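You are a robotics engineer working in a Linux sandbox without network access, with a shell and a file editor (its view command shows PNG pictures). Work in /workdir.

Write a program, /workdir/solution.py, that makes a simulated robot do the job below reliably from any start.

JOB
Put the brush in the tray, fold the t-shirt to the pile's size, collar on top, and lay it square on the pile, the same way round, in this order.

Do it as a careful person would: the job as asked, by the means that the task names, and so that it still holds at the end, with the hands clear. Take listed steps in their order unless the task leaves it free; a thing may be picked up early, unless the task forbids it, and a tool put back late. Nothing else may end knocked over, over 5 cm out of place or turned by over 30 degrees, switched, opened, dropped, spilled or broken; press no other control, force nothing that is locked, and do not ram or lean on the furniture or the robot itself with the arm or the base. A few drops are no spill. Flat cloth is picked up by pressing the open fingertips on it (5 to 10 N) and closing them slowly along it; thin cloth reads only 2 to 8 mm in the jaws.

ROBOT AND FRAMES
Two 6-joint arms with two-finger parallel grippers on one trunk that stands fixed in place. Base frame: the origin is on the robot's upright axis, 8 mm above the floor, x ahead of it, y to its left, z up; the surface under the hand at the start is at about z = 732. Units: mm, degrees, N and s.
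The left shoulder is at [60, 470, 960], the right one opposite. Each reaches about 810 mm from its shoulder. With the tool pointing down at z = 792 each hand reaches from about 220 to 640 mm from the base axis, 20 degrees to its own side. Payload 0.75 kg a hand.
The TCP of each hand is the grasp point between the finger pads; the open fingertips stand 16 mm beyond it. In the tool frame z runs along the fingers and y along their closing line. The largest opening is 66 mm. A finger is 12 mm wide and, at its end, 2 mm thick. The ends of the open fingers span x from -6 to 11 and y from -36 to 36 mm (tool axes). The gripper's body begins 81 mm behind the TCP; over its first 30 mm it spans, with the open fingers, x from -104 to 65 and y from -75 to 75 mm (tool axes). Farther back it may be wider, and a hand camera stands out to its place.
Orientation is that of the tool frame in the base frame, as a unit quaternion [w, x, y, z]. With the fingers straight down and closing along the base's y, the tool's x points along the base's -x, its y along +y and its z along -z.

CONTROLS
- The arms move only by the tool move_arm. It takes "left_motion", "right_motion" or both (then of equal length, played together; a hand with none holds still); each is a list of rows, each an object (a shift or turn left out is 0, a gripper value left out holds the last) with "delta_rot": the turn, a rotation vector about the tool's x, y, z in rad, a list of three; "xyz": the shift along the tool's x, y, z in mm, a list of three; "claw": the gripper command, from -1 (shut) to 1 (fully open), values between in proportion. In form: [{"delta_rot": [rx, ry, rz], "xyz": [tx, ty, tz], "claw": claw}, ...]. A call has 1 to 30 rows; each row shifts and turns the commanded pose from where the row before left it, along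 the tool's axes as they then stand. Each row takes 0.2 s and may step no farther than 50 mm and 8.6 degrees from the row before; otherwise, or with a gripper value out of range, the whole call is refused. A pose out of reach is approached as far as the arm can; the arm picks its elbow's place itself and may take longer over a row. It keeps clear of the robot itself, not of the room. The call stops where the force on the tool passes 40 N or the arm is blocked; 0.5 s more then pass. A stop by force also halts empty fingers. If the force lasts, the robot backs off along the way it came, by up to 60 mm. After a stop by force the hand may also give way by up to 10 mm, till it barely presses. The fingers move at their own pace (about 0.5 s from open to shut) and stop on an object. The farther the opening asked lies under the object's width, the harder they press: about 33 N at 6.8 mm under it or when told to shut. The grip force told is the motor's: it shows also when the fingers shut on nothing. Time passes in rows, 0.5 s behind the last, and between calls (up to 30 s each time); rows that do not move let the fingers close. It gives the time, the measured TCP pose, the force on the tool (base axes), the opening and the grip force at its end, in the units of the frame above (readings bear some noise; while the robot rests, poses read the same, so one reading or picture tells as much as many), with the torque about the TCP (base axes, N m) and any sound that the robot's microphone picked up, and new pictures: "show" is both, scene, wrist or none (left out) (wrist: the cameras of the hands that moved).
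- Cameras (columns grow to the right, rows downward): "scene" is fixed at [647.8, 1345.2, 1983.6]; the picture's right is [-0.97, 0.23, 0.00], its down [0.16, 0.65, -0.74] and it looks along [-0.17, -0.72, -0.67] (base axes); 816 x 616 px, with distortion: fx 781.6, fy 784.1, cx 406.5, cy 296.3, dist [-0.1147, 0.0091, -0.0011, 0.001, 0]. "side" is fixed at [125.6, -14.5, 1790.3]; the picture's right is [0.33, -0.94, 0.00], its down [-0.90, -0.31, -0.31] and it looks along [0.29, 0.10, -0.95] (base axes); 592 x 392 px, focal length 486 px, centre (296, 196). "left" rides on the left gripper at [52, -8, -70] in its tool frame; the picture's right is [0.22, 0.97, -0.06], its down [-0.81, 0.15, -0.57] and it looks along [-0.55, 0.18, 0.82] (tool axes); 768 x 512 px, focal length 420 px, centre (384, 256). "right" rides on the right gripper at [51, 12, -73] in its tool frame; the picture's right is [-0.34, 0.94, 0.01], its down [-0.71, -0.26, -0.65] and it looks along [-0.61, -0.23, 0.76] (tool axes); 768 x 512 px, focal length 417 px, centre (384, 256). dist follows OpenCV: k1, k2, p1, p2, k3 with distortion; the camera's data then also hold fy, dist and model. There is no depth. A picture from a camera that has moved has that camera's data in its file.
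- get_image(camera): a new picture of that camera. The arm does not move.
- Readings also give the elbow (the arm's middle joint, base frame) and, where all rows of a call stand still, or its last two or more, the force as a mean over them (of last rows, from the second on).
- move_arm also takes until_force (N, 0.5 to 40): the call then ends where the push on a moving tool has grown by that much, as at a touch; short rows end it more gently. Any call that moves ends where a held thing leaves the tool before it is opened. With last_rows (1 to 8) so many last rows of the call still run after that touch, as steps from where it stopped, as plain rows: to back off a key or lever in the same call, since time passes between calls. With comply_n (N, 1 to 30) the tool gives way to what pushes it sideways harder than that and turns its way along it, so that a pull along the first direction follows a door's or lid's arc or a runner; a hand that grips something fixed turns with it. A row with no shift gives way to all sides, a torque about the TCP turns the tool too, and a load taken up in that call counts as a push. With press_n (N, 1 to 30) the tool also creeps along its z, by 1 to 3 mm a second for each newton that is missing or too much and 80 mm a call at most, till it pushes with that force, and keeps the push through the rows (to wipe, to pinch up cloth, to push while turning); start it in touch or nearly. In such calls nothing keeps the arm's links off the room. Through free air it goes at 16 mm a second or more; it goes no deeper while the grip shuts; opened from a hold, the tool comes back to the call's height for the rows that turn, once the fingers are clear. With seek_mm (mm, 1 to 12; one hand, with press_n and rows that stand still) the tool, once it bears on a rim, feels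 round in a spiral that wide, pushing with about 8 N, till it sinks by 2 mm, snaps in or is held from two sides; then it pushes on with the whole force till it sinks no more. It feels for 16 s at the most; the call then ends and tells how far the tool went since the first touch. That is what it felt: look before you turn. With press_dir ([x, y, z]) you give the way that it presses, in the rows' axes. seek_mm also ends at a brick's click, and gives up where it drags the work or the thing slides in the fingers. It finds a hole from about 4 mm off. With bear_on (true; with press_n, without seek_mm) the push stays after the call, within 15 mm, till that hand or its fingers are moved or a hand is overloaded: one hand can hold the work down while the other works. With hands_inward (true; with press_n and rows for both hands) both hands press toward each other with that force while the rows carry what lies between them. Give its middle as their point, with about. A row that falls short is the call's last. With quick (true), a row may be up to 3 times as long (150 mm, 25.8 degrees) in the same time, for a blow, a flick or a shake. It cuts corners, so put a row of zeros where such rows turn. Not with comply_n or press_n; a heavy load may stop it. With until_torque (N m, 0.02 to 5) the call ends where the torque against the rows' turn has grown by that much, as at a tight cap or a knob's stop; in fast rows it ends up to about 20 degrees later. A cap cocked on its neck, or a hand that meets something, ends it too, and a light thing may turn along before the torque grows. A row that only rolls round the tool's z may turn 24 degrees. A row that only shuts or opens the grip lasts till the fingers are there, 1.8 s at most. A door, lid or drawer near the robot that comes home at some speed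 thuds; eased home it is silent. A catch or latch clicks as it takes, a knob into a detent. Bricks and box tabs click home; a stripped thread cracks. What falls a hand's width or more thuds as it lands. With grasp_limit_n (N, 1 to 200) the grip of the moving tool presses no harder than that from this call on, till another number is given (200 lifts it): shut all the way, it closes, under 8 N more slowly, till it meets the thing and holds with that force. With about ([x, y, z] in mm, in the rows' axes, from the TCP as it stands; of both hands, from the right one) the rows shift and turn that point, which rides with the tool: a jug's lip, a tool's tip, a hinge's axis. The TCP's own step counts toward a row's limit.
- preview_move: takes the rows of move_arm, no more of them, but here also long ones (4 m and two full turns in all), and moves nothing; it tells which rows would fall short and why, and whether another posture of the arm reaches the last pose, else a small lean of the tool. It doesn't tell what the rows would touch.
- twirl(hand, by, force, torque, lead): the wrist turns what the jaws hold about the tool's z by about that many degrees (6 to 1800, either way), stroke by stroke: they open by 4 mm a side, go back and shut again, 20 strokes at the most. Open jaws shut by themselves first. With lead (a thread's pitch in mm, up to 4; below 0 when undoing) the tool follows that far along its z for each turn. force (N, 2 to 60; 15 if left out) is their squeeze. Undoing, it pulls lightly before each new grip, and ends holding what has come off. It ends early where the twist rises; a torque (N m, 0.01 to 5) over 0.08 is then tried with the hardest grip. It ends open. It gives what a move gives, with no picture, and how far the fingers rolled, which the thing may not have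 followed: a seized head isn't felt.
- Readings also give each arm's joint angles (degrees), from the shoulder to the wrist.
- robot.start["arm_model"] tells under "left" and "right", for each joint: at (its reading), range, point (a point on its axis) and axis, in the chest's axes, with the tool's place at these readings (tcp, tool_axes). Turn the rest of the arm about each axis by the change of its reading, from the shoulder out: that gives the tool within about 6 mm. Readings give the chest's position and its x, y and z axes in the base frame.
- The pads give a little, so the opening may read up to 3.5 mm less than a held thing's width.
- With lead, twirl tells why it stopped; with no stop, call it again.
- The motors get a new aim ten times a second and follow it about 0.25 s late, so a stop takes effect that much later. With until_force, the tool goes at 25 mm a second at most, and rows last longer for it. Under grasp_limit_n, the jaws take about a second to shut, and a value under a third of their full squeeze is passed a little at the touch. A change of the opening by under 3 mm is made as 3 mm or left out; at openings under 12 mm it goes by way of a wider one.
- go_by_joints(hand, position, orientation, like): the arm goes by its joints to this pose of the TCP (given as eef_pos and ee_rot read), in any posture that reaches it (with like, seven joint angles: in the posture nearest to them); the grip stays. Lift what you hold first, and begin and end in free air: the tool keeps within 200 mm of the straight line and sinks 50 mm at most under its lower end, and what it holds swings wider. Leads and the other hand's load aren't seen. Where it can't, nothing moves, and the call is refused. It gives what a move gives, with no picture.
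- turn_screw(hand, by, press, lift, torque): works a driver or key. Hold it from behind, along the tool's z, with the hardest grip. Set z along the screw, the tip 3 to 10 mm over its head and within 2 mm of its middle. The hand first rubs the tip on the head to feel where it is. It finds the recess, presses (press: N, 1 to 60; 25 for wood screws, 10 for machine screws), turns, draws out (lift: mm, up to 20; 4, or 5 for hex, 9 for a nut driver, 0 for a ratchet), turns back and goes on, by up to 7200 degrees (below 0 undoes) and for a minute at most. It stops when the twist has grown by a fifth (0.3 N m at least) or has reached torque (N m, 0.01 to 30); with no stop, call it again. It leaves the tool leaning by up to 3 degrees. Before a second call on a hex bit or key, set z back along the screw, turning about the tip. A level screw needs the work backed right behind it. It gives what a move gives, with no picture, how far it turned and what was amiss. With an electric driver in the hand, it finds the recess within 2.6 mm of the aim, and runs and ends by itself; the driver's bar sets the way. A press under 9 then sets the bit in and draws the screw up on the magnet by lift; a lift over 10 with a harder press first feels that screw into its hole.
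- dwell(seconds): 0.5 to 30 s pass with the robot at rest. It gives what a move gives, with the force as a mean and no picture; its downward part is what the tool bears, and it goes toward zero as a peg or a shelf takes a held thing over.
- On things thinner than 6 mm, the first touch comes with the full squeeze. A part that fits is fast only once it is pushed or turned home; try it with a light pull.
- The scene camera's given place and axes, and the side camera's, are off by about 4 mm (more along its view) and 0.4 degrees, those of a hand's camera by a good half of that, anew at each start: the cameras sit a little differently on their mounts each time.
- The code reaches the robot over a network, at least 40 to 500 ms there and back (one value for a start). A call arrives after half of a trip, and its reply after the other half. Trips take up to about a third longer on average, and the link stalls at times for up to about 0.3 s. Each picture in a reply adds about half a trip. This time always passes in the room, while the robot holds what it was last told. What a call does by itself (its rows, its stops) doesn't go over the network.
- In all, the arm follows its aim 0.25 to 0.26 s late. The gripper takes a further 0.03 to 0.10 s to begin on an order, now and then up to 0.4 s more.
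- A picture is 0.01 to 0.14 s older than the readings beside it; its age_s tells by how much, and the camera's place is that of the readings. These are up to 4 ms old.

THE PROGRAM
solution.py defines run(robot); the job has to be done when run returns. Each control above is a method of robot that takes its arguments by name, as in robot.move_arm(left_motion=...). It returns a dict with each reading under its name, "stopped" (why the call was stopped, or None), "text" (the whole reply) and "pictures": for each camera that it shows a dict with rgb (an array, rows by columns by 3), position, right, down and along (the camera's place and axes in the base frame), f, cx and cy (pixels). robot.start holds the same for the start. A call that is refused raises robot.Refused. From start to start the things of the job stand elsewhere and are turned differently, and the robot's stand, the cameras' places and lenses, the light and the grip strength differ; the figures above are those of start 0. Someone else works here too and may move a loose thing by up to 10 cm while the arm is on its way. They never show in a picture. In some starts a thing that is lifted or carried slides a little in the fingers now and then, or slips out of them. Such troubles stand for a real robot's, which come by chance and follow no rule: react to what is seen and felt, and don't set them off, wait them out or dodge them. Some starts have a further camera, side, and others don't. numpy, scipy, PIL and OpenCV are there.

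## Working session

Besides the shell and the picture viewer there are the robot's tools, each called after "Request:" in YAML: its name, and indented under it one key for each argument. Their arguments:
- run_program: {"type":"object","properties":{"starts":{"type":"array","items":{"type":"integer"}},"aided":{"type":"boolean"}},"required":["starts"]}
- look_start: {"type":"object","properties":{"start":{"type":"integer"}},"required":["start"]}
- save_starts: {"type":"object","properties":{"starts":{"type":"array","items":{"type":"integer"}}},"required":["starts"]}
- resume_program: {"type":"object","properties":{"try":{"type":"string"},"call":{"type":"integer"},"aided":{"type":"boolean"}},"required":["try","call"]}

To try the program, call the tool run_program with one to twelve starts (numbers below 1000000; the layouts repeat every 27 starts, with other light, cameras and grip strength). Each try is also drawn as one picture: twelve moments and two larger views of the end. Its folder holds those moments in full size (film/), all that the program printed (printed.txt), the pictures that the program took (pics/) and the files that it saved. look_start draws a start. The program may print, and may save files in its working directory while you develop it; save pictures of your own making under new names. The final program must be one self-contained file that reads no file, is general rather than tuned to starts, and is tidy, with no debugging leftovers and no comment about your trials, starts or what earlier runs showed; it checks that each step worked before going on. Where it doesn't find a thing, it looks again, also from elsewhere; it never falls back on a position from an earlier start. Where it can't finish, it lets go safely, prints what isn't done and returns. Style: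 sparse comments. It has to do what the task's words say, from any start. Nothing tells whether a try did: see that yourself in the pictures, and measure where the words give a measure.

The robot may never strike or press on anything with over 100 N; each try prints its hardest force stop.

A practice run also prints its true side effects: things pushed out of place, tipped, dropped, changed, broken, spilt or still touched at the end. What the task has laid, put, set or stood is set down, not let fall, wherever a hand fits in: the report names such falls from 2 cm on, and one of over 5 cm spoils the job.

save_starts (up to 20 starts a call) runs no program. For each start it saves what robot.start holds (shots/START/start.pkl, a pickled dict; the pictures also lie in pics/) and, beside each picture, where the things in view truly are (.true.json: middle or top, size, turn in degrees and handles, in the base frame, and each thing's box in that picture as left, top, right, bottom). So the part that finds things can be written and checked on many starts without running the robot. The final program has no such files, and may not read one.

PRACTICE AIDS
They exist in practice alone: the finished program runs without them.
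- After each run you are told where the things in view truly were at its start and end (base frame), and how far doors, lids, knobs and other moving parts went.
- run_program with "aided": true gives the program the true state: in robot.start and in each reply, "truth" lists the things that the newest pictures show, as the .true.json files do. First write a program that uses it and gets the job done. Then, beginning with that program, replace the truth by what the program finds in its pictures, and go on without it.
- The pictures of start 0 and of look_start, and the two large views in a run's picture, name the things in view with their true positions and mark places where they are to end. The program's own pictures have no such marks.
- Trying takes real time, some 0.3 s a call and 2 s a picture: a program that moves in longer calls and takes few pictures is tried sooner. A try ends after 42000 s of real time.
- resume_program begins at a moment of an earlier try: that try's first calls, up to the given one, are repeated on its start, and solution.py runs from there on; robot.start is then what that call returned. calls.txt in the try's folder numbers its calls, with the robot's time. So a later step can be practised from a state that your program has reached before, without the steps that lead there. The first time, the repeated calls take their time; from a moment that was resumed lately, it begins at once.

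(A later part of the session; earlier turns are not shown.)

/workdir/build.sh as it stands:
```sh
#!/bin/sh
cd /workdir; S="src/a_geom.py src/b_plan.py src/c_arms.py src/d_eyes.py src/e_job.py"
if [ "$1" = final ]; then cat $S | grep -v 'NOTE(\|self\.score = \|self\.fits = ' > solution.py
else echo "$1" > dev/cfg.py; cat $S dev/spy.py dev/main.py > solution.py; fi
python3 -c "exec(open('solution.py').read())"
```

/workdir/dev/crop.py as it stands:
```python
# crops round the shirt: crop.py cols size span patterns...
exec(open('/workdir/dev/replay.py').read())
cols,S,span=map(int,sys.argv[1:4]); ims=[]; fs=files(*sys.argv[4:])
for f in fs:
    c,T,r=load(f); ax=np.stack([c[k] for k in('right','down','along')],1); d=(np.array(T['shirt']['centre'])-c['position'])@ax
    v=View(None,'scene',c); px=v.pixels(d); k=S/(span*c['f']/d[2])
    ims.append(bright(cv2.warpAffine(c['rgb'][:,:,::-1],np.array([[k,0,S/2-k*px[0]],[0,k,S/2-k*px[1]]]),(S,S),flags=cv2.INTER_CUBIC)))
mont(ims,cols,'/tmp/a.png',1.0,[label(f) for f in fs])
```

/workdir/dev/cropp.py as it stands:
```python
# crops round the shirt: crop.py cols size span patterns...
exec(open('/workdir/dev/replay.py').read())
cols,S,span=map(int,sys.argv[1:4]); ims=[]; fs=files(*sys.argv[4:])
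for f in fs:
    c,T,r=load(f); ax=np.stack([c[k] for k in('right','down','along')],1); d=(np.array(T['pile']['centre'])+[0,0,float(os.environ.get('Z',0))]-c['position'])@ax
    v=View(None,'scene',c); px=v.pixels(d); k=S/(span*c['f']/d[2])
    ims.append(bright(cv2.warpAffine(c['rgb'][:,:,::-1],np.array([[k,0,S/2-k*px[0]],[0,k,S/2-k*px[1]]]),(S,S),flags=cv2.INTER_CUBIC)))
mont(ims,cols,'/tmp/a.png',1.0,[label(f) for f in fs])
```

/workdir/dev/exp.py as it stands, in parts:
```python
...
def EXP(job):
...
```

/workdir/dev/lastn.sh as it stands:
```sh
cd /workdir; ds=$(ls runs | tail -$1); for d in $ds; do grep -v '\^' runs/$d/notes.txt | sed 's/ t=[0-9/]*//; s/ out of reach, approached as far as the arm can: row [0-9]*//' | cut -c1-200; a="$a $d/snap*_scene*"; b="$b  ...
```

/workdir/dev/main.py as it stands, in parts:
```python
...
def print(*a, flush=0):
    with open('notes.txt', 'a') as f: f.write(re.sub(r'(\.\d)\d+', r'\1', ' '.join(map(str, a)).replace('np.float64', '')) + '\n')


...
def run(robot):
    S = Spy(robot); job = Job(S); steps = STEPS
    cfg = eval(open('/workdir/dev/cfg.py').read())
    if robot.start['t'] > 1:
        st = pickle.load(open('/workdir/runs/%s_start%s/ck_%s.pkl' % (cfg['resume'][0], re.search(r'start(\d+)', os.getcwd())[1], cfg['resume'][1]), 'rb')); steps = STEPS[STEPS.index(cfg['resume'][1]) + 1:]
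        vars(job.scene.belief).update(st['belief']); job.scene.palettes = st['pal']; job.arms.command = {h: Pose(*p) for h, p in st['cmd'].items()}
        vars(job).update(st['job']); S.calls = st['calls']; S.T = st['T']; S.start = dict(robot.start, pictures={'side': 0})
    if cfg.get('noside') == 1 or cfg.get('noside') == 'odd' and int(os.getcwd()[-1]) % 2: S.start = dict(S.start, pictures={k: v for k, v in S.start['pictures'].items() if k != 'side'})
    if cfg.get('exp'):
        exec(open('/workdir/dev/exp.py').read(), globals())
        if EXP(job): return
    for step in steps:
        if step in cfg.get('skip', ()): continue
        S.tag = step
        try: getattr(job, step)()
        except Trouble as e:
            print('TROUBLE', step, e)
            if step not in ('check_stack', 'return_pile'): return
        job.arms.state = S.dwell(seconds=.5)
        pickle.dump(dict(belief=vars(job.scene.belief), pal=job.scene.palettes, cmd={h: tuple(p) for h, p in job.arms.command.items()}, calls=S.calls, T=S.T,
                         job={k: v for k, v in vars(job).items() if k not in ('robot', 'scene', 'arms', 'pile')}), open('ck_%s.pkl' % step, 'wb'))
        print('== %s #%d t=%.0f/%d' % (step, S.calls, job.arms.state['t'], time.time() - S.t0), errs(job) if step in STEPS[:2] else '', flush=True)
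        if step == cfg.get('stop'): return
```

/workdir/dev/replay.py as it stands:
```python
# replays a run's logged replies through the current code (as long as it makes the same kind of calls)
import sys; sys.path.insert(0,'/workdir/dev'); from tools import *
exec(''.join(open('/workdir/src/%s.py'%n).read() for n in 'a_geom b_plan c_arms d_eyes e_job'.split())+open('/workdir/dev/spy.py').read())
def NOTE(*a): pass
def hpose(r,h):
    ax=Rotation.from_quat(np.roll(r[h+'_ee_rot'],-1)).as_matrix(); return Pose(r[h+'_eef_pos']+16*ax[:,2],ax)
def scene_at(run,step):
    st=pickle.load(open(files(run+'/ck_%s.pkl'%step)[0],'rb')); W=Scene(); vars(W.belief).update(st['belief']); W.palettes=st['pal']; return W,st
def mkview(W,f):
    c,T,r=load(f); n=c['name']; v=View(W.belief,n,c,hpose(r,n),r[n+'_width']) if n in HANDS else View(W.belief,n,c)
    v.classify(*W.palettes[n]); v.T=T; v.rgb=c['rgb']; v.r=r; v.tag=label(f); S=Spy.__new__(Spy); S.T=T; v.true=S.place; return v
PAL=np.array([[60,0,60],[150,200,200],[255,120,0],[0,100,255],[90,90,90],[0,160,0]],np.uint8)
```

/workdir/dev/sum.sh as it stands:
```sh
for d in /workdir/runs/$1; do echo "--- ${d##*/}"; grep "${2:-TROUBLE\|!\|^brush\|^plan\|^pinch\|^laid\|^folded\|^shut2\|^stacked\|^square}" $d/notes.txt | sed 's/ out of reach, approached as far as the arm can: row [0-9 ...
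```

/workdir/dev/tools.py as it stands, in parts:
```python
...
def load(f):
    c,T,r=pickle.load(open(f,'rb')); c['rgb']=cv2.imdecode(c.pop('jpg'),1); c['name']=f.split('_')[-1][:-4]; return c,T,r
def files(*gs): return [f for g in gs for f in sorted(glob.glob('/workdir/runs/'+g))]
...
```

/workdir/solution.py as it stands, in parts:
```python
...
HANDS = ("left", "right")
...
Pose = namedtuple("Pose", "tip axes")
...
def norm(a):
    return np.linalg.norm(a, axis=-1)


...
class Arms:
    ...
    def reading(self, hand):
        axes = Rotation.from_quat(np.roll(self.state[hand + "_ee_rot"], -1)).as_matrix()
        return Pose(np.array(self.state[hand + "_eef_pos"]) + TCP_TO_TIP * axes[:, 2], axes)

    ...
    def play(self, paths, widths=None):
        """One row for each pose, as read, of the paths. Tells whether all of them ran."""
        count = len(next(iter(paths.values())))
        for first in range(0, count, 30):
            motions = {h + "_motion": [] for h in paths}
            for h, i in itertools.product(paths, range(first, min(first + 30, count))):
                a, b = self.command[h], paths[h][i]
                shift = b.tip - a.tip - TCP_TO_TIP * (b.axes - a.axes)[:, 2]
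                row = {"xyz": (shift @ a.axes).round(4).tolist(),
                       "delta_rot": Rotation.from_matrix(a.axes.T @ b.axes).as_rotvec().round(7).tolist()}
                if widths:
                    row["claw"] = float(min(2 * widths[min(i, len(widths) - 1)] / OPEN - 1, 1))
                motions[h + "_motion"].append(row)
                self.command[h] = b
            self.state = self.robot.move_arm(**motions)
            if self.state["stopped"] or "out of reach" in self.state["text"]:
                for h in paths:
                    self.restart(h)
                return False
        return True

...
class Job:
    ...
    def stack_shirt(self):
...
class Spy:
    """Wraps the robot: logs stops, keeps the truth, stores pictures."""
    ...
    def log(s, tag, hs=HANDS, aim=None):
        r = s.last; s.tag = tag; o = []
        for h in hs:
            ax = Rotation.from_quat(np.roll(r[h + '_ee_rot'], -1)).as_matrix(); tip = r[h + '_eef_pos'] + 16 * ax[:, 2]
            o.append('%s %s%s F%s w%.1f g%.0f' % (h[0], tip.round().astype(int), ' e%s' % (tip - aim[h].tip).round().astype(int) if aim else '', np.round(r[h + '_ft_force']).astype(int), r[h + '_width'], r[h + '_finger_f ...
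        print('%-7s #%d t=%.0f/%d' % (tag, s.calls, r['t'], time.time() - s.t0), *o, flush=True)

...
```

```bash
cd /workdir && sed -i "s/if k not in ('robot', 'scene', 'arms', 'pile')}/if k not in ('robot', 'scene', 'arms', 'pile') and not callable(v)}/" dev/main.py && rm -rf runs/047_*/snap* && ./build.sh "dict(noside='odd',exp=1)" && cat > dev/mock.py <<'E'
# runs stack_shirt.. on a kinematic mock from a checkpoint, pictures replayed: mock.py RUN
import sys,os; sys.path.insert(0,'/workdir/dev'); from tools import load,files,log
run=sys.argv[1]; os.makedirs('/tmp/m_'+run,exist_ok=True); os.chdir('/tmp/m_'+run); os.system('rm -f *'); RUN=run; out=print
exec(open('/workdir/solution.py').read())
st=pickle.load(open(files(RUN+'/ck_fetch_pile.pkl')[0],'rb'))
class R:
    class Refused(Exception): pass
    def __init__(s):
        s.s=dict(log(RUN)[5][2],text='',stopped=None,truth=[]); s.P={h:Pose(*p) for h,p in st['cmd'].items()}; s.start=dict(s.rep(),pictures={})
    def rep(s):
        for h,p in s.P.items(): s.s[h+'_eef_pos']=p.tip-16*p.axes[:,2]; s.s[h+'_ee_rot']=np.roll(Rotation.from_matrix(p.axes).as_quat(),1)
        return dict(s.s)
    def move_arm(s,**k):
        for h in HANDS:
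            for r in k.get(h+'_motion',[]):
                assert norm(r['xyz'])<=50 and norm(r['delta_rot'])<=.15
                p=s.P[h]; ax=p.axes@Rotation.from_rotvec(r['delta_rot']).as_matrix(); s.P[h]=Pose(p.tip+p.axes@r['xyz']+16*(ax-p.axes)[:,2],ax)
                if 'claw' in r: s.s[h+'_width']=max(7,33*(r['claw']+1))
        return s.rep()
    def dwell(s,seconds): return s.rep()
    def get_image(s,camera): return dict(pictures={camera:load(files(RUN+'/snap*_%s.pkl'%camera)[-1])[0]})
S=Spy(R()); job=Job(S); vars(job.scene.belief).update(st['belief']); job.scene.palettes=st['pal']; vars(job).update(st['job']); S.T=st['T']
exec(open('/workdir/dev/exp.py').read()); EXP(job); job.stack_shirt()
out(*[l[:110] for l in open('notes.txt').read().split('\n')],sep='\n')
E
python3 dev/mock.py 046_start56
```

```text
plan2   #0 t=23/0 20.8
   ! 1 plan2 ['']
   ! 2 plan2 ['']
   ! 5 plan2 ['']
   ! 6 plan2 ['']
   ! 7 plan2 ['']
in2     #7 t=23/0 l e[0 0 0] F[-1 -1 -5] w56.0 g0 r e[0 0 0] F[-13 -6 1] w56.0 g0
   ! 8 in2 ['']
shut2   #8 t=23/0 l e[1 4 1] F[-1 -1 -5] w7.0 g0 r e[0 0 2] F[-13 -6 1] w7.0 g0
   ! 9 shut2 ['']
   ! 10 shut2 ['']
   ! 11 shut2 ['']
   ! 12 shut2 ['']
   ! 14 hangB ['']
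>> B c4 sag0/0 t-16 end372 hem[241,-202,463] slv[244,-289,463] w7.0/7.0  NB 105 NC 24 FB 262 FC 283 al [-505,-
   ! 18 laidB ['']
   ! 19 laidB ['']
   ! 21 hangC ['']
>> C c7 sag0/0 t0 end372 hem[258,-202,428] slv[261,-289,428] w7.0/7.0  NB 105 NC 24 FB 262 FC 283 al [-505,-24
   ! 25 laidC ['']
   ! 26 laidC ['']
   ! 28 hangA ['']
>> A c6 sag0/0 t0 end372 hem[241,-202,463] slv[244,-289,463] w7.0/7.0  NB 105 NC 24 FB 262 FC 283 al [-505,-24
   ! 32 laidA ['']
   ! 33 laidA ['']
   ! 35 hangE ['']
>> E c8 sag0/0 t0 end372 hem[258,-202,428] slv[261,-289,428] w7.0/7.0  NB 105 NC 24 FB 262 FC 283 al [-505,-24
   ! 39 laidE ['']
   ! 40 laidE ['']
   ! 42 hangF ['']
   ! 43 hangF ['']
>> F c7 sag0/0 t-16 end372 hem[258,-202,428] slv[261,-289,428] w7.0/7.0  NB 105 NC 24 FB 262 FC 283 al [-505,-
   ! 47 laidF ['']
   ! 48 laidF ['']
   ! 50 hangG ['']
   ! 51 hangG ['']
>> G c8 sag0/0 t-8 end372 hem[258,-202,428] slv[261,-289,428] w7.0/7.0  NB 105 NC 24 FB 262 FC 283 al [-505,-2
   ! 55 laidG ['']
   ! 56 laidG ['']
   ! 58 hangD ['']
>> D c6 sag0/0 t-16 end372 hem[258,-202,428] slv[261,-289,428] w7.0/7.0  NB 105 NC 24 FB 262 FC 283 al [-505,-
   ! 62 laidD ['']
   ! 63 laidD ['']
>> end  NB 105 NC 24 FB 262 FC 283 al [-505,-243,-177,-453] own [[-200,139],[-219,94],[-290,203],[-306,95]] ne
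   ! 65 end ['']
stacked #67 t=23/2 zt-0 p[0 6 1][289 223] pile [413 -221 -89] low [13 -12] -2 | shirt [576 126 -100] corners [
```

Request:
run_program:
  starts: [56,65,70,47,62,36,46,51]
  aided: true

```text
start 56: the program ran to its end; ended at 401 s after 296 calls; force stops 0; side effects: none; picture: runs/048_start56/film.png
truly, at the start (base frame, mm): brush middle [691.0, -199.0, 765.0], turned 50.0 degrees; tray top [317.0, 397.0, 752.0], turned -87.0 degrees; blue work t-shirt middle [466.0, 74.0, 752.0], its own corners (two of the hem, then the upper outer ends) [[332.0, -147.0, 749.0], [313.0, 281.0, 750.0], [417.0, 391.0, 751.0], [446.0, -247.0, 751.0]], the middle of its top edge [318.0, 67.0, 756.0], 59% lying open; tray middle [317.0, 397.0, 760.0], turned -87.0 degrees; folded blue work t-shirt middle [454.0, -426.0, 780.0], turned -88.0 degrees; folded blue work t-shirt middle [467.0, -437.0, 758.0], turned -90.0 degrees
truly, at the end (base frame, mm): brush middle [320.0, 390.0, 769.0], turned 3.0 degrees; tray top [317.0, 397.0, 752.0], turned -87.0 degrees; blue work t-shirt middle [439.0, -432.0, 802.0], its own corners (two of the hem, then the upper outer ends) [[546.0, -476.0, 792.0], [584.0, -471.0, 792.0], [492.0, -360.0, 801.0], [453.0, -547.0, 796.0]], the middle of its top edge [589.0, -423.0, 797.0], 25% lying open; folded blue work t-shirt middle [460.0, -420.0, 780.0], turned -94.0 degrees; tray middle [317.0, 397.0, 760.0], turned -87.0 degrees; folded blue work t-shirt middle [453.0, -431.0, 758.0], turned -97.0 degrees; glasses case middle [695.0, -471.0, 766.0], turned -121.0 degrees

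start 65: the program ran to its end; ended at 403 s after 258 calls; force stops 0; side effects: none; picture: runs/048_start65/film.png
truly, at the start (base frame, mm): brush middle [697.0, -192.0, 760.0], turned -67.0 degrees; tray top [344.0, 384.0, 747.0], turned -89.0 degrees; blue work t-shirt middle [483.0, 56.0, 747.0], its own corners (two of the hem, then the upper outer ends) [[342.0, -160.0, 745.0], [336.0, 268.0, 745.0], [444.0, 374.0, 746.0], [452.0, -264.0, 746.0]], the middle of its top edge [334.0, 54.0, 751.0], 59% lying open; tray middle [344.0, 384.0, 755.0], turned -89.0 degrees; folded blue work t-shirt middle [477.0, -421.0, 775.0], turned -97.0 degrees; folded blue work t-shirt middle [488.0, -436.0, 753.0], turned -100.0 degrees
truly, at the end (base frame, mm): brush middle [350.0, 380.0, 765.0], turned -179.0 degrees; tray top [344.0, 384.0, 747.0], turned -89.0 degrees; blue work t-shirt middle [469.0, -422.0, 799.0], its own corners (two of the hem, then the upper outer ends) [[573.0, -434.0, 787.0], [608.0, -466.0, 790.0], [519.0, -351.0, 801.0], [487.0, -517.0, 787.0]], the middle of its top edge [613.0, -424.0, 791.0], 23% lying open; folded blue work t-shirt middle [489.0, -416.0, 775.0], turned -93.0 degrees; tray middle [344.0, 384.0, 755.0], turned -89.0 degrees; folded blue work t-shirt middle [495.0, -425.0, 753.0], turned -97.0 degrees; glasses case middle [692.0, -494.0, 761.0], turned -105.0 degrees

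start 70: the program ran to its end; ended at 429 s after 298 calls; force stops 0; side effects: none; picture: runs/048_start70/film.png
truly, at the start (base frame, mm): brush middle [652.0, -115.0, 757.0], turned -12.0 degrees; tray top [239.0, 362.0, 743.0], turned -88.0 degrees; blue work t-shirt middle [383.0, 36.0, 743.0], its own corners (two of the hem, then the upper outer ends) [[246.0, -182.0, 740.0], [233.0, 246.0, 741.0], [339.0, 354.0, 742.0], [358.0, -284.0, 742.0]], the middle of its top edge [235.0, 32.0, 747.0], 59% lying open; tray middle [239.0, 362.0, 750.0], turned -88.0 degrees; folded blue work t-shirt middle [375.0, -456.0, 770.0], turned -80.0 degrees; spray bottle middle [751.0, 111.0, 873.0], turned -6.0 degrees; folded blue work t-shirt middle [391.0, -457.0, 749.0], turned -82.0 degrees
truly, at the end (base frame, mm): brush middle [247.0, 362.0, 762.0], turned -178.0 degrees; tray top [239.0, 362.0, 743.0], turned -88.0 degrees; blue work t-shirt middle [377.0, -450.0, 793.0], its own corners (two of the hem, then the upper outer ends) [[501.0, -426.0, 783.0], [502.0, -462.0, 782.0], [379.0, -368.0, 800.0], [440.0, -530.0, 782.0]], the middle of its top edge [521.0, -440.0, 782.0], 25% lying open; folded blue work t-shirt middle [379.0, -445.0, 770.0], turned -81.0 degrees; folded blue work t-shirt middle [393.0, -446.0, 749.0], turned -85.0 degrees; tray middle [239.0, 362.0, 750.0], turned -88.0 degrees; glasses case middle [589.0, -535.0, 812.0], turned -85.0 degrees

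start 47: the program ran to its end; ended at 488 s after 279 calls; force stops 0; side effects: none; picture: runs/048_start47/film.png
truly, at the start (base frame, mm): brush middle [665.0, -244.0, 765.0], turned -173.0 degrees; tray top [329.0, 367.0, 751.0], turned -92.0 degrees; blue work t-shirt middle [449.0, 32.0, 751.0], its own corners (two of the hem, then the upper outer ends) [[296.0, -176.0, 748.0], [315.0, 252.0, 749.0], [428.0, 352.0, 750.0], [401.0, -286.0, 750.0]], the middle of its top edge [301.0, 38.0, 755.0], 59% lying open; tray middle [329.0, 367.0, 759.0], turned -92.0 degrees; folded blue work t-shirt middle [385.0, -430.0, 778.0], turned -92.0 degrees; folded blue work t-shirt middle [397.0, -440.0, 757.0], turned -94.0 degrees
truly, at the end (base frame, mm): brush middle [333.0, 360.0, 770.0], turned 179.0 degrees; tray top [329.0, 367.0, 751.0], turned -92.0 degrees; blue work t-shirt middle [373.0, -429.0, 803.0], its own corners (two of the hem, then the upper outer ends) [[489.0, -451.0, 790.0], [507.0, -446.0, 790.0], [406.0, -356.0, 800.0], [404.0, -526.0, 790.0]], the middle of its top edge [524.0, -422.0, 799.0], 24% lying open; folded blue work t-shirt middle [395.0, -417.0, 778.0], turned -90.0 degrees; folded blue work t-shirt middle [406.0, -426.0, 757.0], turned -93.0 degrees; tray middle [329.0, 367.0, 759.0], turned -92.0 degrees; glasses case middle [618.0, -547.0, 765.0], turned -75.0 degrees

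start 62: the program ran to its end; ended at 420 s after 280 calls; force stops 0; side effects: none; picture: runs/048_start62/film.png
truly, at the start (base frame, mm): brush middle [696.0, -171.0, 751.0], turned 95.0 degrees; tray top [264.0, 175.0, 736.0], turned -83.0 degrees; blue work t-shirt middle [436.0, -136.0, 737.0], its own corners (two of the hem, then the upper outer ends) [[319.0, -366.0, 734.0], [268.0, 59.0, 735.0], [364.0, 176.0, 735.0], [440.0, -457.0, 735.0]], the middle of its top edge [289.0, -154.0, 741.0], 59% lying open; tray middle [264.0, 175.0, 744.0], turned -83.0 degrees; folded blue work t-shirt middle [498.0, -634.0, 764.0], turned -86.0 degrees; folded blue work t-shirt middle [511.0, -647.0, 743.0], turned -89.0 degrees
truly, at the end (base frame, mm): brush middle [268.0, 170.0, 755.0], turned 7.0 degrees; tray top [264.0, 175.0, 736.0], turned -83.0 degrees; blue work t-shirt middle [479.0, -651.0, 786.0], its own corners (two of the hem, then the upper outer ends) [[590.0, -662.0, 776.0], [628.0, -674.0, 776.0], [516.0, -585.0, 784.0], [519.0, -749.0, 776.0]], the middle of its top edge [623.0, -615.0, 779.0], 26% lying open; folded blue work t-shirt middle [493.0, -636.0, 764.0], turned -84.0 degrees; tray middle [264.0, 175.0, 744.0], turned -83.0 degrees; folded blue work t-shirt middle [497.0, -640.0, 743.0], turned -86.0 degrees

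start 36: the program ran to its end; ended at 282 s after 288 calls; force stops 0; side effects: none; picture: runs/048_start36/film.png
truly, at the start (base frame, mm): brush middle [624.0, -437.0, 747.0], turned -13.0 degrees; tray top [315.0, 177.0, 735.0], turned -96.0 degrees; blue work t-shirt middle [411.0, -166.0, 735.0], its own corners (two of the hem, then the upper outer ends) [[244.0, -363.0, 732.0], [293.0, 63.0, 733.0], [413.0, 155.0, 734.0], [341.0, -479.0, 734.0]], the middle of its top edge [264.0, -149.0, 739.0], 59% lying open; tray middle [315.0, 177.0, 743.0], turned -96.0 degrees; folded blue work t-shirt middle [320.0, -656.0, 762.0], turned -97.0 degrees; folded blue work t-shirt middle [331.0, -669.0, 741.0], turned -100.0 degrees; glasses case middle [647.0, -750.0, 804.0], turned -5.0 degrees; glasses case middle [550.0, -763.0, 749.0], turned -109.0 degrees; ear plug carton middle [805.0, -549.0, 761.0], turned -95.0 degrees; spray bottle middle [787.0, -259.0, 865.0], turned -56.0 degrees; ear plug carton middle [787.0, -666.0, 761.0], turned -93.0 degrees; glasses case middle [708.0, -773.0, 749.0], turned -94.0 degrees
truly, at the end (base frame, mm): brush middle [314.0, 172.0, 752.0], turned -7.0 degrees; tray top [315.0, 177.0, 735.0], turned -96.0 degrees; blue work t-shirt middle [575.0, 68.0, 744.0], its own corners (two of the hem, then the upper outer ends) [[537.0, -59.0, 732.0], [505.0, -55.0, 732.0], [612.0, 25.0, 740.0], [499.0, 68.0, 732.0]], the middle of its top edge [543.0, -73.0, 744.0], 26% lying open; folded blue work t-shirt middle [320.0, -656.0, 762.0], turned -97.0 degrees; folded blue work t-shirt middle [331.0, -669.0, 741.0], turned -100.0 degrees; tray middle [315.0, 177.0, 743.0], turned -96.0 degrees

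start 46: the program ran to its end; ended at 606 s after 422 calls; force stops 21, the hardest at 45 N; side effects: tee pile was pushed out of place; tee pile was pushed out of place; picture: runs/048_start46/film.png
truly, at the start (base frame, mm): brush middle [651.0, -328.0, 751.0], turned 153.0 degrees; tray top [293.0, 303.0, 736.0], turned -95.0 degrees; blue work t-shirt middle [398.0, -38.0, 736.0], its own corners (two of the hem, then the upper outer ends) [[237.0, -239.0, 733.0], [273.0, 188.0, 734.0], [391.0, 283.0, 735.0], [336.0, -353.0, 735.0]], the middle of its top edge [250.0, -25.0, 740.0], 59% lying open; folded blue work t-shirt middle [325.0, -529.0, 764.0], turned -89.0 degrees; glasses case middle [568.0, -626.0, 751.0], turned -93.0 degrees; folded blue work t-shirt middle [341.0, -533.0, 742.0], turned -91.0 degrees; glasses case middle [648.0, -641.0, 757.0], turned -98.0 degrees; ear plug carton middle [767.0, -442.0, 758.0], turned -101.0 degrees; glasses case middle [711.0, -637.0, 751.0], turned -93.0 degrees; ear plug carton middle [787.0, -528.0, 761.0], turned -92.0 degrees; ear plug carton middle [784.0, -613.0, 758.0], turned -95.0 degrees; tray middle [293.0, 303.0, 743.0], turned -95.0 degrees; ear plug carton middle [771.0, -697.0, 766.0], turned 170.0 degrees
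truly, at the end (base frame, mm): brush middle [297.0, 299.0, 755.0], turned -5.0 degrees; tray top [293.0, 303.0, 736.0], turned -95.0 degrees; blue work t-shirt middle [390.0, -459.0, 781.0], its own corners (two of the hem, then the upper outer ends) [[496.0, -516.0, 754.0], [477.0, -519.0, 758.0], [447.0, -409.0, 784.0], [397.0, -546.0, 754.0]], the middle of its top edge [508.0, -534.0, 767.0], 24% lying open; folded blue work t-shirt middle [420.0, -371.0, 764.0], turned -166.0 degrees; folded blue work t-shirt middle [394.0, -462.0, 742.0], turned -122.0 degrees; tray middle [293.0, 303.0, 743.0], turned -95.0 degrees; glasses case middle [568.0, -626.0, 751.0], turned -93.0 degrees

start 51: the program ran to its end; ended at 368 s after 256 calls; force stops 0; side effects: none; picture: runs/048_start51/film.png
truly, at the start (base frame, mm): brush middle [715.0, -362.0, 752.0], turned 1.0 degrees; tray top [367.0, 202.0, 737.0], turned -90.0 degrees; blue work t-shirt middle [502.0, -128.0, 737.0], its own corners (two of the hem, then the upper outer ends) [[358.0, -343.0, 734.0], [358.0, 86.0, 735.0], [467.0, 191.0, 736.0], [468.0, -447.0, 736.0]], the middle of its top edge [353.0, -128.0, 741.0], 59% lying open; tray middle [367.0, 202.0, 744.0], turned -90.0 degrees; folded blue work t-shirt middle [503.0, -631.0, 764.0], turned -92.0 degrees; folded blue work t-shirt middle [515.0, -644.0, 743.0], turned -94.0 degrees
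truly, at the end (base frame, mm): brush middle [369.0, 198.0, 756.0], turned 0.0 degrees; tray top [367.0, 202.0, 737.0], turned -90.0 degrees; blue work t-shirt middle [479.0, -639.0, 789.0], its own corners (two of the hem, then the upper outer ends) [[615.0, -634.0, 776.0], [622.0, -664.0, 777.0], [518.0, -565.0, 784.0], [524.0, -730.0, 776.0]], the middle of its top edge [620.0, -624.0, 791.0], 23% lying open; tray middle [367.0, 202.0, 744.0], turned -90.0 degrees; folded blue work t-shirt middle [489.0, -623.0, 764.0], turned -87.0 degrees; folded blue work t-shirt middle [501.0, -629.0, 743.0], turned -90.0 degrees
```

```bash
cd /workdir && for s in 56 70 62 46 65 47 51; do echo "--- $s" $(grep "^plan " runs/048_start$s/notes.txt | tail -1 | sed 's/.*}//') $(grep "^stacked" runs/048_start$s/notes.txt | grep -o "p\[[^]]*\]" | head -1); grep "^>>" runs/048_start$s/notes.txt | sed 's/>> //; s/ c[0-9]* / /; s/ al \[[^]]*\]//; s/ [0-9]*$//; s/own \[\(\[[^]]*\]\),\[[^]]*\],\[[^]]*\],\(\[[^]]*\]\)\]/\1\2/; s/  */ /g; s/ slv\[[^]]*\]//'; done
```

```text
--- 56 [570 126 -15] [420 -215 0] 21.8 p[0 6 1]
B sag9/-1 t-26 end31 hem[-57,125,298] w7.8/5.1 NB -93 NC -99 FB 95 FC 118 [99,-19][12,-70] neck 3 top 49
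C sag12/-4 t-16 end32 hem[-46,118,309] w7.5/5.1 NB -94 NC -99 FB 78 FC 93 [82,-54][-16,-124] neck 8 top 46
A sag20/4 t-19 end33 hem[-49,113,306] w7.5/5.1 NB -95 NC -99 FB 110 FC 114 [73,-15][-20,-71] neck 9 top 55
E sag12/-5 t-17 end33 hem[-44,116,310] w7.5/5.1 NB -96 NC -94 FB 86 FC 98 [79,-38][-9,-112] neck 11 top 47
F sag9/-4 t-30 end31 hem[-27,131,306] w7.5/5.1 NB -98 NC -95 FB 94 FC 104 [91,-25][7,-104] neck 9 top 43
G sag13/-6 t-27 end32 hem[-27,127,309] w7.5/5.1 NB -95 NC -94 FB 87 FC 70 [81,-58][-10,-134] neck 6 top 42
D sag3/-5 t-25 end31 hem[-35,122,310] w7.5/5.1 NB -98 NC -95 FB 91 FC 90 [88,-49][2,-128] neck 6 top 42
end NB -107 NC -112 FB 92 FC 91 [88,-49][2,-128] neck 8 top
--- 70 [450 154 0] [420 -215 0] 33.7 p[0 5 0]
B sag9/0 t-24 end20 hem[-25,174,275] w7.0/6.7 NB -96 NC -87 FB 130 FC 114 [147,28][63,-36] neck -23 top 47
G sag18/0 t-26 end21 hem[-7,179,276] w6.7/6.7 NB -92 NC -84 FB 98 FC 95 [126,-26][45,-103] neck -20 top 46
E sag20/0 t-19 end21 hem[-5,169,280] w6.7/6.7 NB -93 NC -83 FB 112 FC 107 [113,2][22,-78] neck -19 top 46
F sag18/0 t-33 end19 hem[-8,178,271] w6.7/6.6 NB -93 NC -84 FB 110 FC 108 [127,12][47,-79] neck -19 top 46
A sag20/5 t-17 end20 hem[0,152,284] w6.6/6.6 NB -96 NC -80 FB 139 FC 122 [111,40][21,-41] neck -16 top 46
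C sag19/0 t-19 end21 hem[-13,159,280] w6.5/6.6 NB -93 NC -84 FB 109 FC 93 [105,-14][15,-98] neck -19 top 46
D sag17/0 t-33 end20 hem[-11,168,273] w6.5/6.6 NB -93 NC -85 FB 106 FC 97 [123,0][46,-94] neck -20 top 45
end NB -102 NC -117 FB 107 FC 98 [122,0][46,-93] neck -17 top
--- 62 [570 126 -15] [420 -215 0] 27.0 p[-2 4 1]
F sag-6/0 t-10 end10 hem[-49,119,303] w7.4/4.8 NB -104 NC -98 FB 91 FC 104 [113,-35][40,-108] neck 0 top 47
G sag10/-4 t-22 end9 hem[-40,133,297] w7.2/4.3 NB -104 NC -105 FB 90 FC 96 [86,-57][9,-123] neck 3 top 47
E sag11/-1 t-13 end12 hem[-35,120,302] w7.2/4.3 NB -104 NC -104 FB 106 FC 101 [81,-29][-6,-97] neck 4 top 48
B sag15/2 t-29 end15 hem[-36,132,297] w7.2/4.3 NB -103 NC -102 FB 112 FC 119 [92,-6][13,-64] neck 3 top 48
A sag0/0 t0 end16 hem[-40,105,305] w7.2/4.3 NB -103 NC -104 FB 122 FC 102 [94,-13][8,-72] neck -3 top 47
C sag9/-4 t-13 end9 hem[-39,118,301] w7.0/4.3 NB -102 NC -95 FB 94 FC 91 [78,-48][-8,-116] neck 5 top 48
D sag8/-2 t-27 end9 hem[-28,134,296] w7.0/4.3 NB -103 NC -103 FB 95 FC 100 [94,-35][14,-114] neck 4 top 45
end NB -118 NC -112 FB 96 FC 101 [93,-35][14,-114] neck 8 top
--- 46 [570 126 -15] [420 -215 0] 26.8 p[-68 -30 47]
E sag2/0 t-1 end36 hem[-46,143,282] w7.0/5.7 NB -82 NC -210 FB 11 FC 131 [167,64][176,-56] neck 52 top 51
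B sag10/7 t-18 end32 hem[-39,157,273] w7.0/5.7 NB -37 NC -210 FB 10 FC 150 [147,83][138,-14] neck 45 top 50
C sag7/0 t-8 end30 hem[-31,150,281] w7.0/5.7 NB -78 NC -210 FB 11 FC 127 [167,34][164,-84] neck 53 top 51
F sag7/0 t-24 end30 hem[-28,168,271] w7.0/5.7 NB -68 NC -211 FB 10 FC 135 [161,61][169,-52] neck 49 top 50
A sag4/7 t2 end32 hem[-30,134,285] w7.0/5.7 NB -46 NC -210 FB 10 FC 140 [144,68][137,-40] neck 48 top 50
G sag7/0 t-16 end29 hem[-28,155,277] w7.0/5.7 NB -80 NC -210 FB 11 FC 129 [172,34][186,-64] neck 51 top 50
D sag8/0 t-24 end30 hem[-33,162,270] w7.0/5.7 NB -73 NC -210 FB 11 FC 132 [166,43][173,-67] neck 51 top 50
end NB -73 NC -215 FB -40 FC 132 [164,43][172,-65] neck 50 top
--- 65 [570 126 -15] [420 -215 0] 25.1 p[2 6 1]
C sag0/-2 t-3 end30 hem[-30,110,303] w7.0/6.2 NB -96 NC -94 FB 88 FC 93 [102,-32][0,-107] neck -3 top 49
E sag14/-1 t-16 end31 hem[-12,119,301] w7.0/5.9 NB -96 NC -94 FB 105 FC 112 [86,-5][-16,-79] neck -2 top 51
F sag13/-2 t-31 end28 hem[-11,135,294] w7.0/5.4 NB -97 NC -95 FB 103 FC 112 [95,9][4,-77] neck -4 top 48
B sag20/3 t-32 end29 hem[-17,133,289] w7.0/5.4 NB -96 NC -94 FB 133 FC 122 [92,33][-7,-45] neck -4 top 48
A sag20/3 t-21 end30 hem[-11,116,296] w7.0/5.4 NB -97 NC -95 FB 138 FC 124 [76,24][-26,-43] neck -3 top 52
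G sag16/-2 t-26 end30 hem[-9,117,296] w7.0/5.4 NB -97 NC -70 FB 90 FC 100 [80,-20][-5,-103] neck -5 top 48
D sag14/-3 t-33 end29 hem[-2,124,292] w7.0/5.4 NB -97 NC -69 FB 93 FC 100 [85,-13][5,-101] neck -4 top 52
end NB -102 NC -104 FB 94 FC 103 [85,-13][5,-101] neck 0 top
--- 47 [570 98 -15] [400 -240 0] 26.5 p[1 7 1]
C sag-1/-2 t-1 end40 hem[-42,109,305] w6.5/6.3 NB -94 NC -99 FB 73 FC 89 [103,-44][6,-120] neck -4 top 65
B sag4/0 t-21 end40 hem[-38,132,297] w6.5/6.3 NB -94 NC -103 FB 108 FC 101 [109,-7][15,-72] neck -12 top 61
F sag11/-1 t-28 end38 hem[-39,142,295] w6.5/6.1 NB -94 NC -68 FB 73 FC 103 [106,-25][23,-103] neck -3 top 68
E sag14/-1 t-15 end39 hem[-31,121,304] w6.5/6.1 NB -95 NC -103 FB 102 FC 96 [73,-32][-23,-96] neck 0 top 48
G sag12/-1 t-22 end38 hem[-32,129,301] w6.5/6.1 NB -95 NC -98 FB 81 FC 89 [89,-50][1,-125] neck -3 top 48
A sag14/0 t-14 end39 hem[-22,115,306] w6.5/5.5 NB -95 NC -96 FB 130 FC 105 [73,-5][-25,-63] neck -1 top 47
D sag12/-2 t-31 end39 hem[-40,135,296] w6.5/5.5 NB -95 NC -97 FB 82 FC 92 [95,-33][10,-109] neck -4 top 57
end NB -107 NC -109 FB 85 FC 93 [95,-33][10,-109] neck -3 top
--- 51 [600 98 -15] [420 -240 0] 43.5 p[-4 8 1]
C sag-3/-1 t2 end32 hem[-13,135,297] w7.2/6.1 NB -101 NC -73 FB 79 FC 93 [125,-30][25,-118] neck -7 top 48
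F sag10/-1 t-27 end30 hem[-21,166,280] w7.0/6.1 NB -100 NC -112 FB 91 FC 98 [119,-5][15,-90] neck -6 top 58
E sag9/-2 t-12 end31 hem[-17,149,289] w7.0/6.1 NB -101 NC -111 FB 97 FC 97 [103,-11][-10,-86] neck -7 top 59
G sag10/-2 t-21 end31 hem[-25,157,283] w6.8/6.1 NB -101 NC -112 FB 84 FC 91 [108,-28][-2,-108] neck -5 top 55
A sag20/4 t-16 end33 hem[-28,146,283] w6.8/6.1 NB -101 NC -112 FB 121 FC 110 [108,18][-8,-55] neck -6 top 50
B sag20/5 t-31 end31 hem[-34,161,274] w6.8/6.1 NB -85 NC -111 FB 124 FC 112 [123,29][15,-47] neck -12 top 48
D sag8/-1 t-26 end30 hem[-14,163,279] w6.8/6.1 NB -100 NC -75 FB 83 FC 96 [126,-16][30,-108] neck -8 top 50
end NB -97 NC -125 FB 81 FC 98 [126,-16][30,-108] neck -6 top
```

```bash
cd /workdir/dev && a=""; for s in 56 70 62 46 65 47 51; do for v in A B C D E F G; do a="$a 048_start$s/snap*laid${v}_scene*"; done; a="$a 048_start$s/snap*stacked_scene*"; done; Z=15 python3 cropp.py 8 235 440 $a
```

```text
(no output)
```

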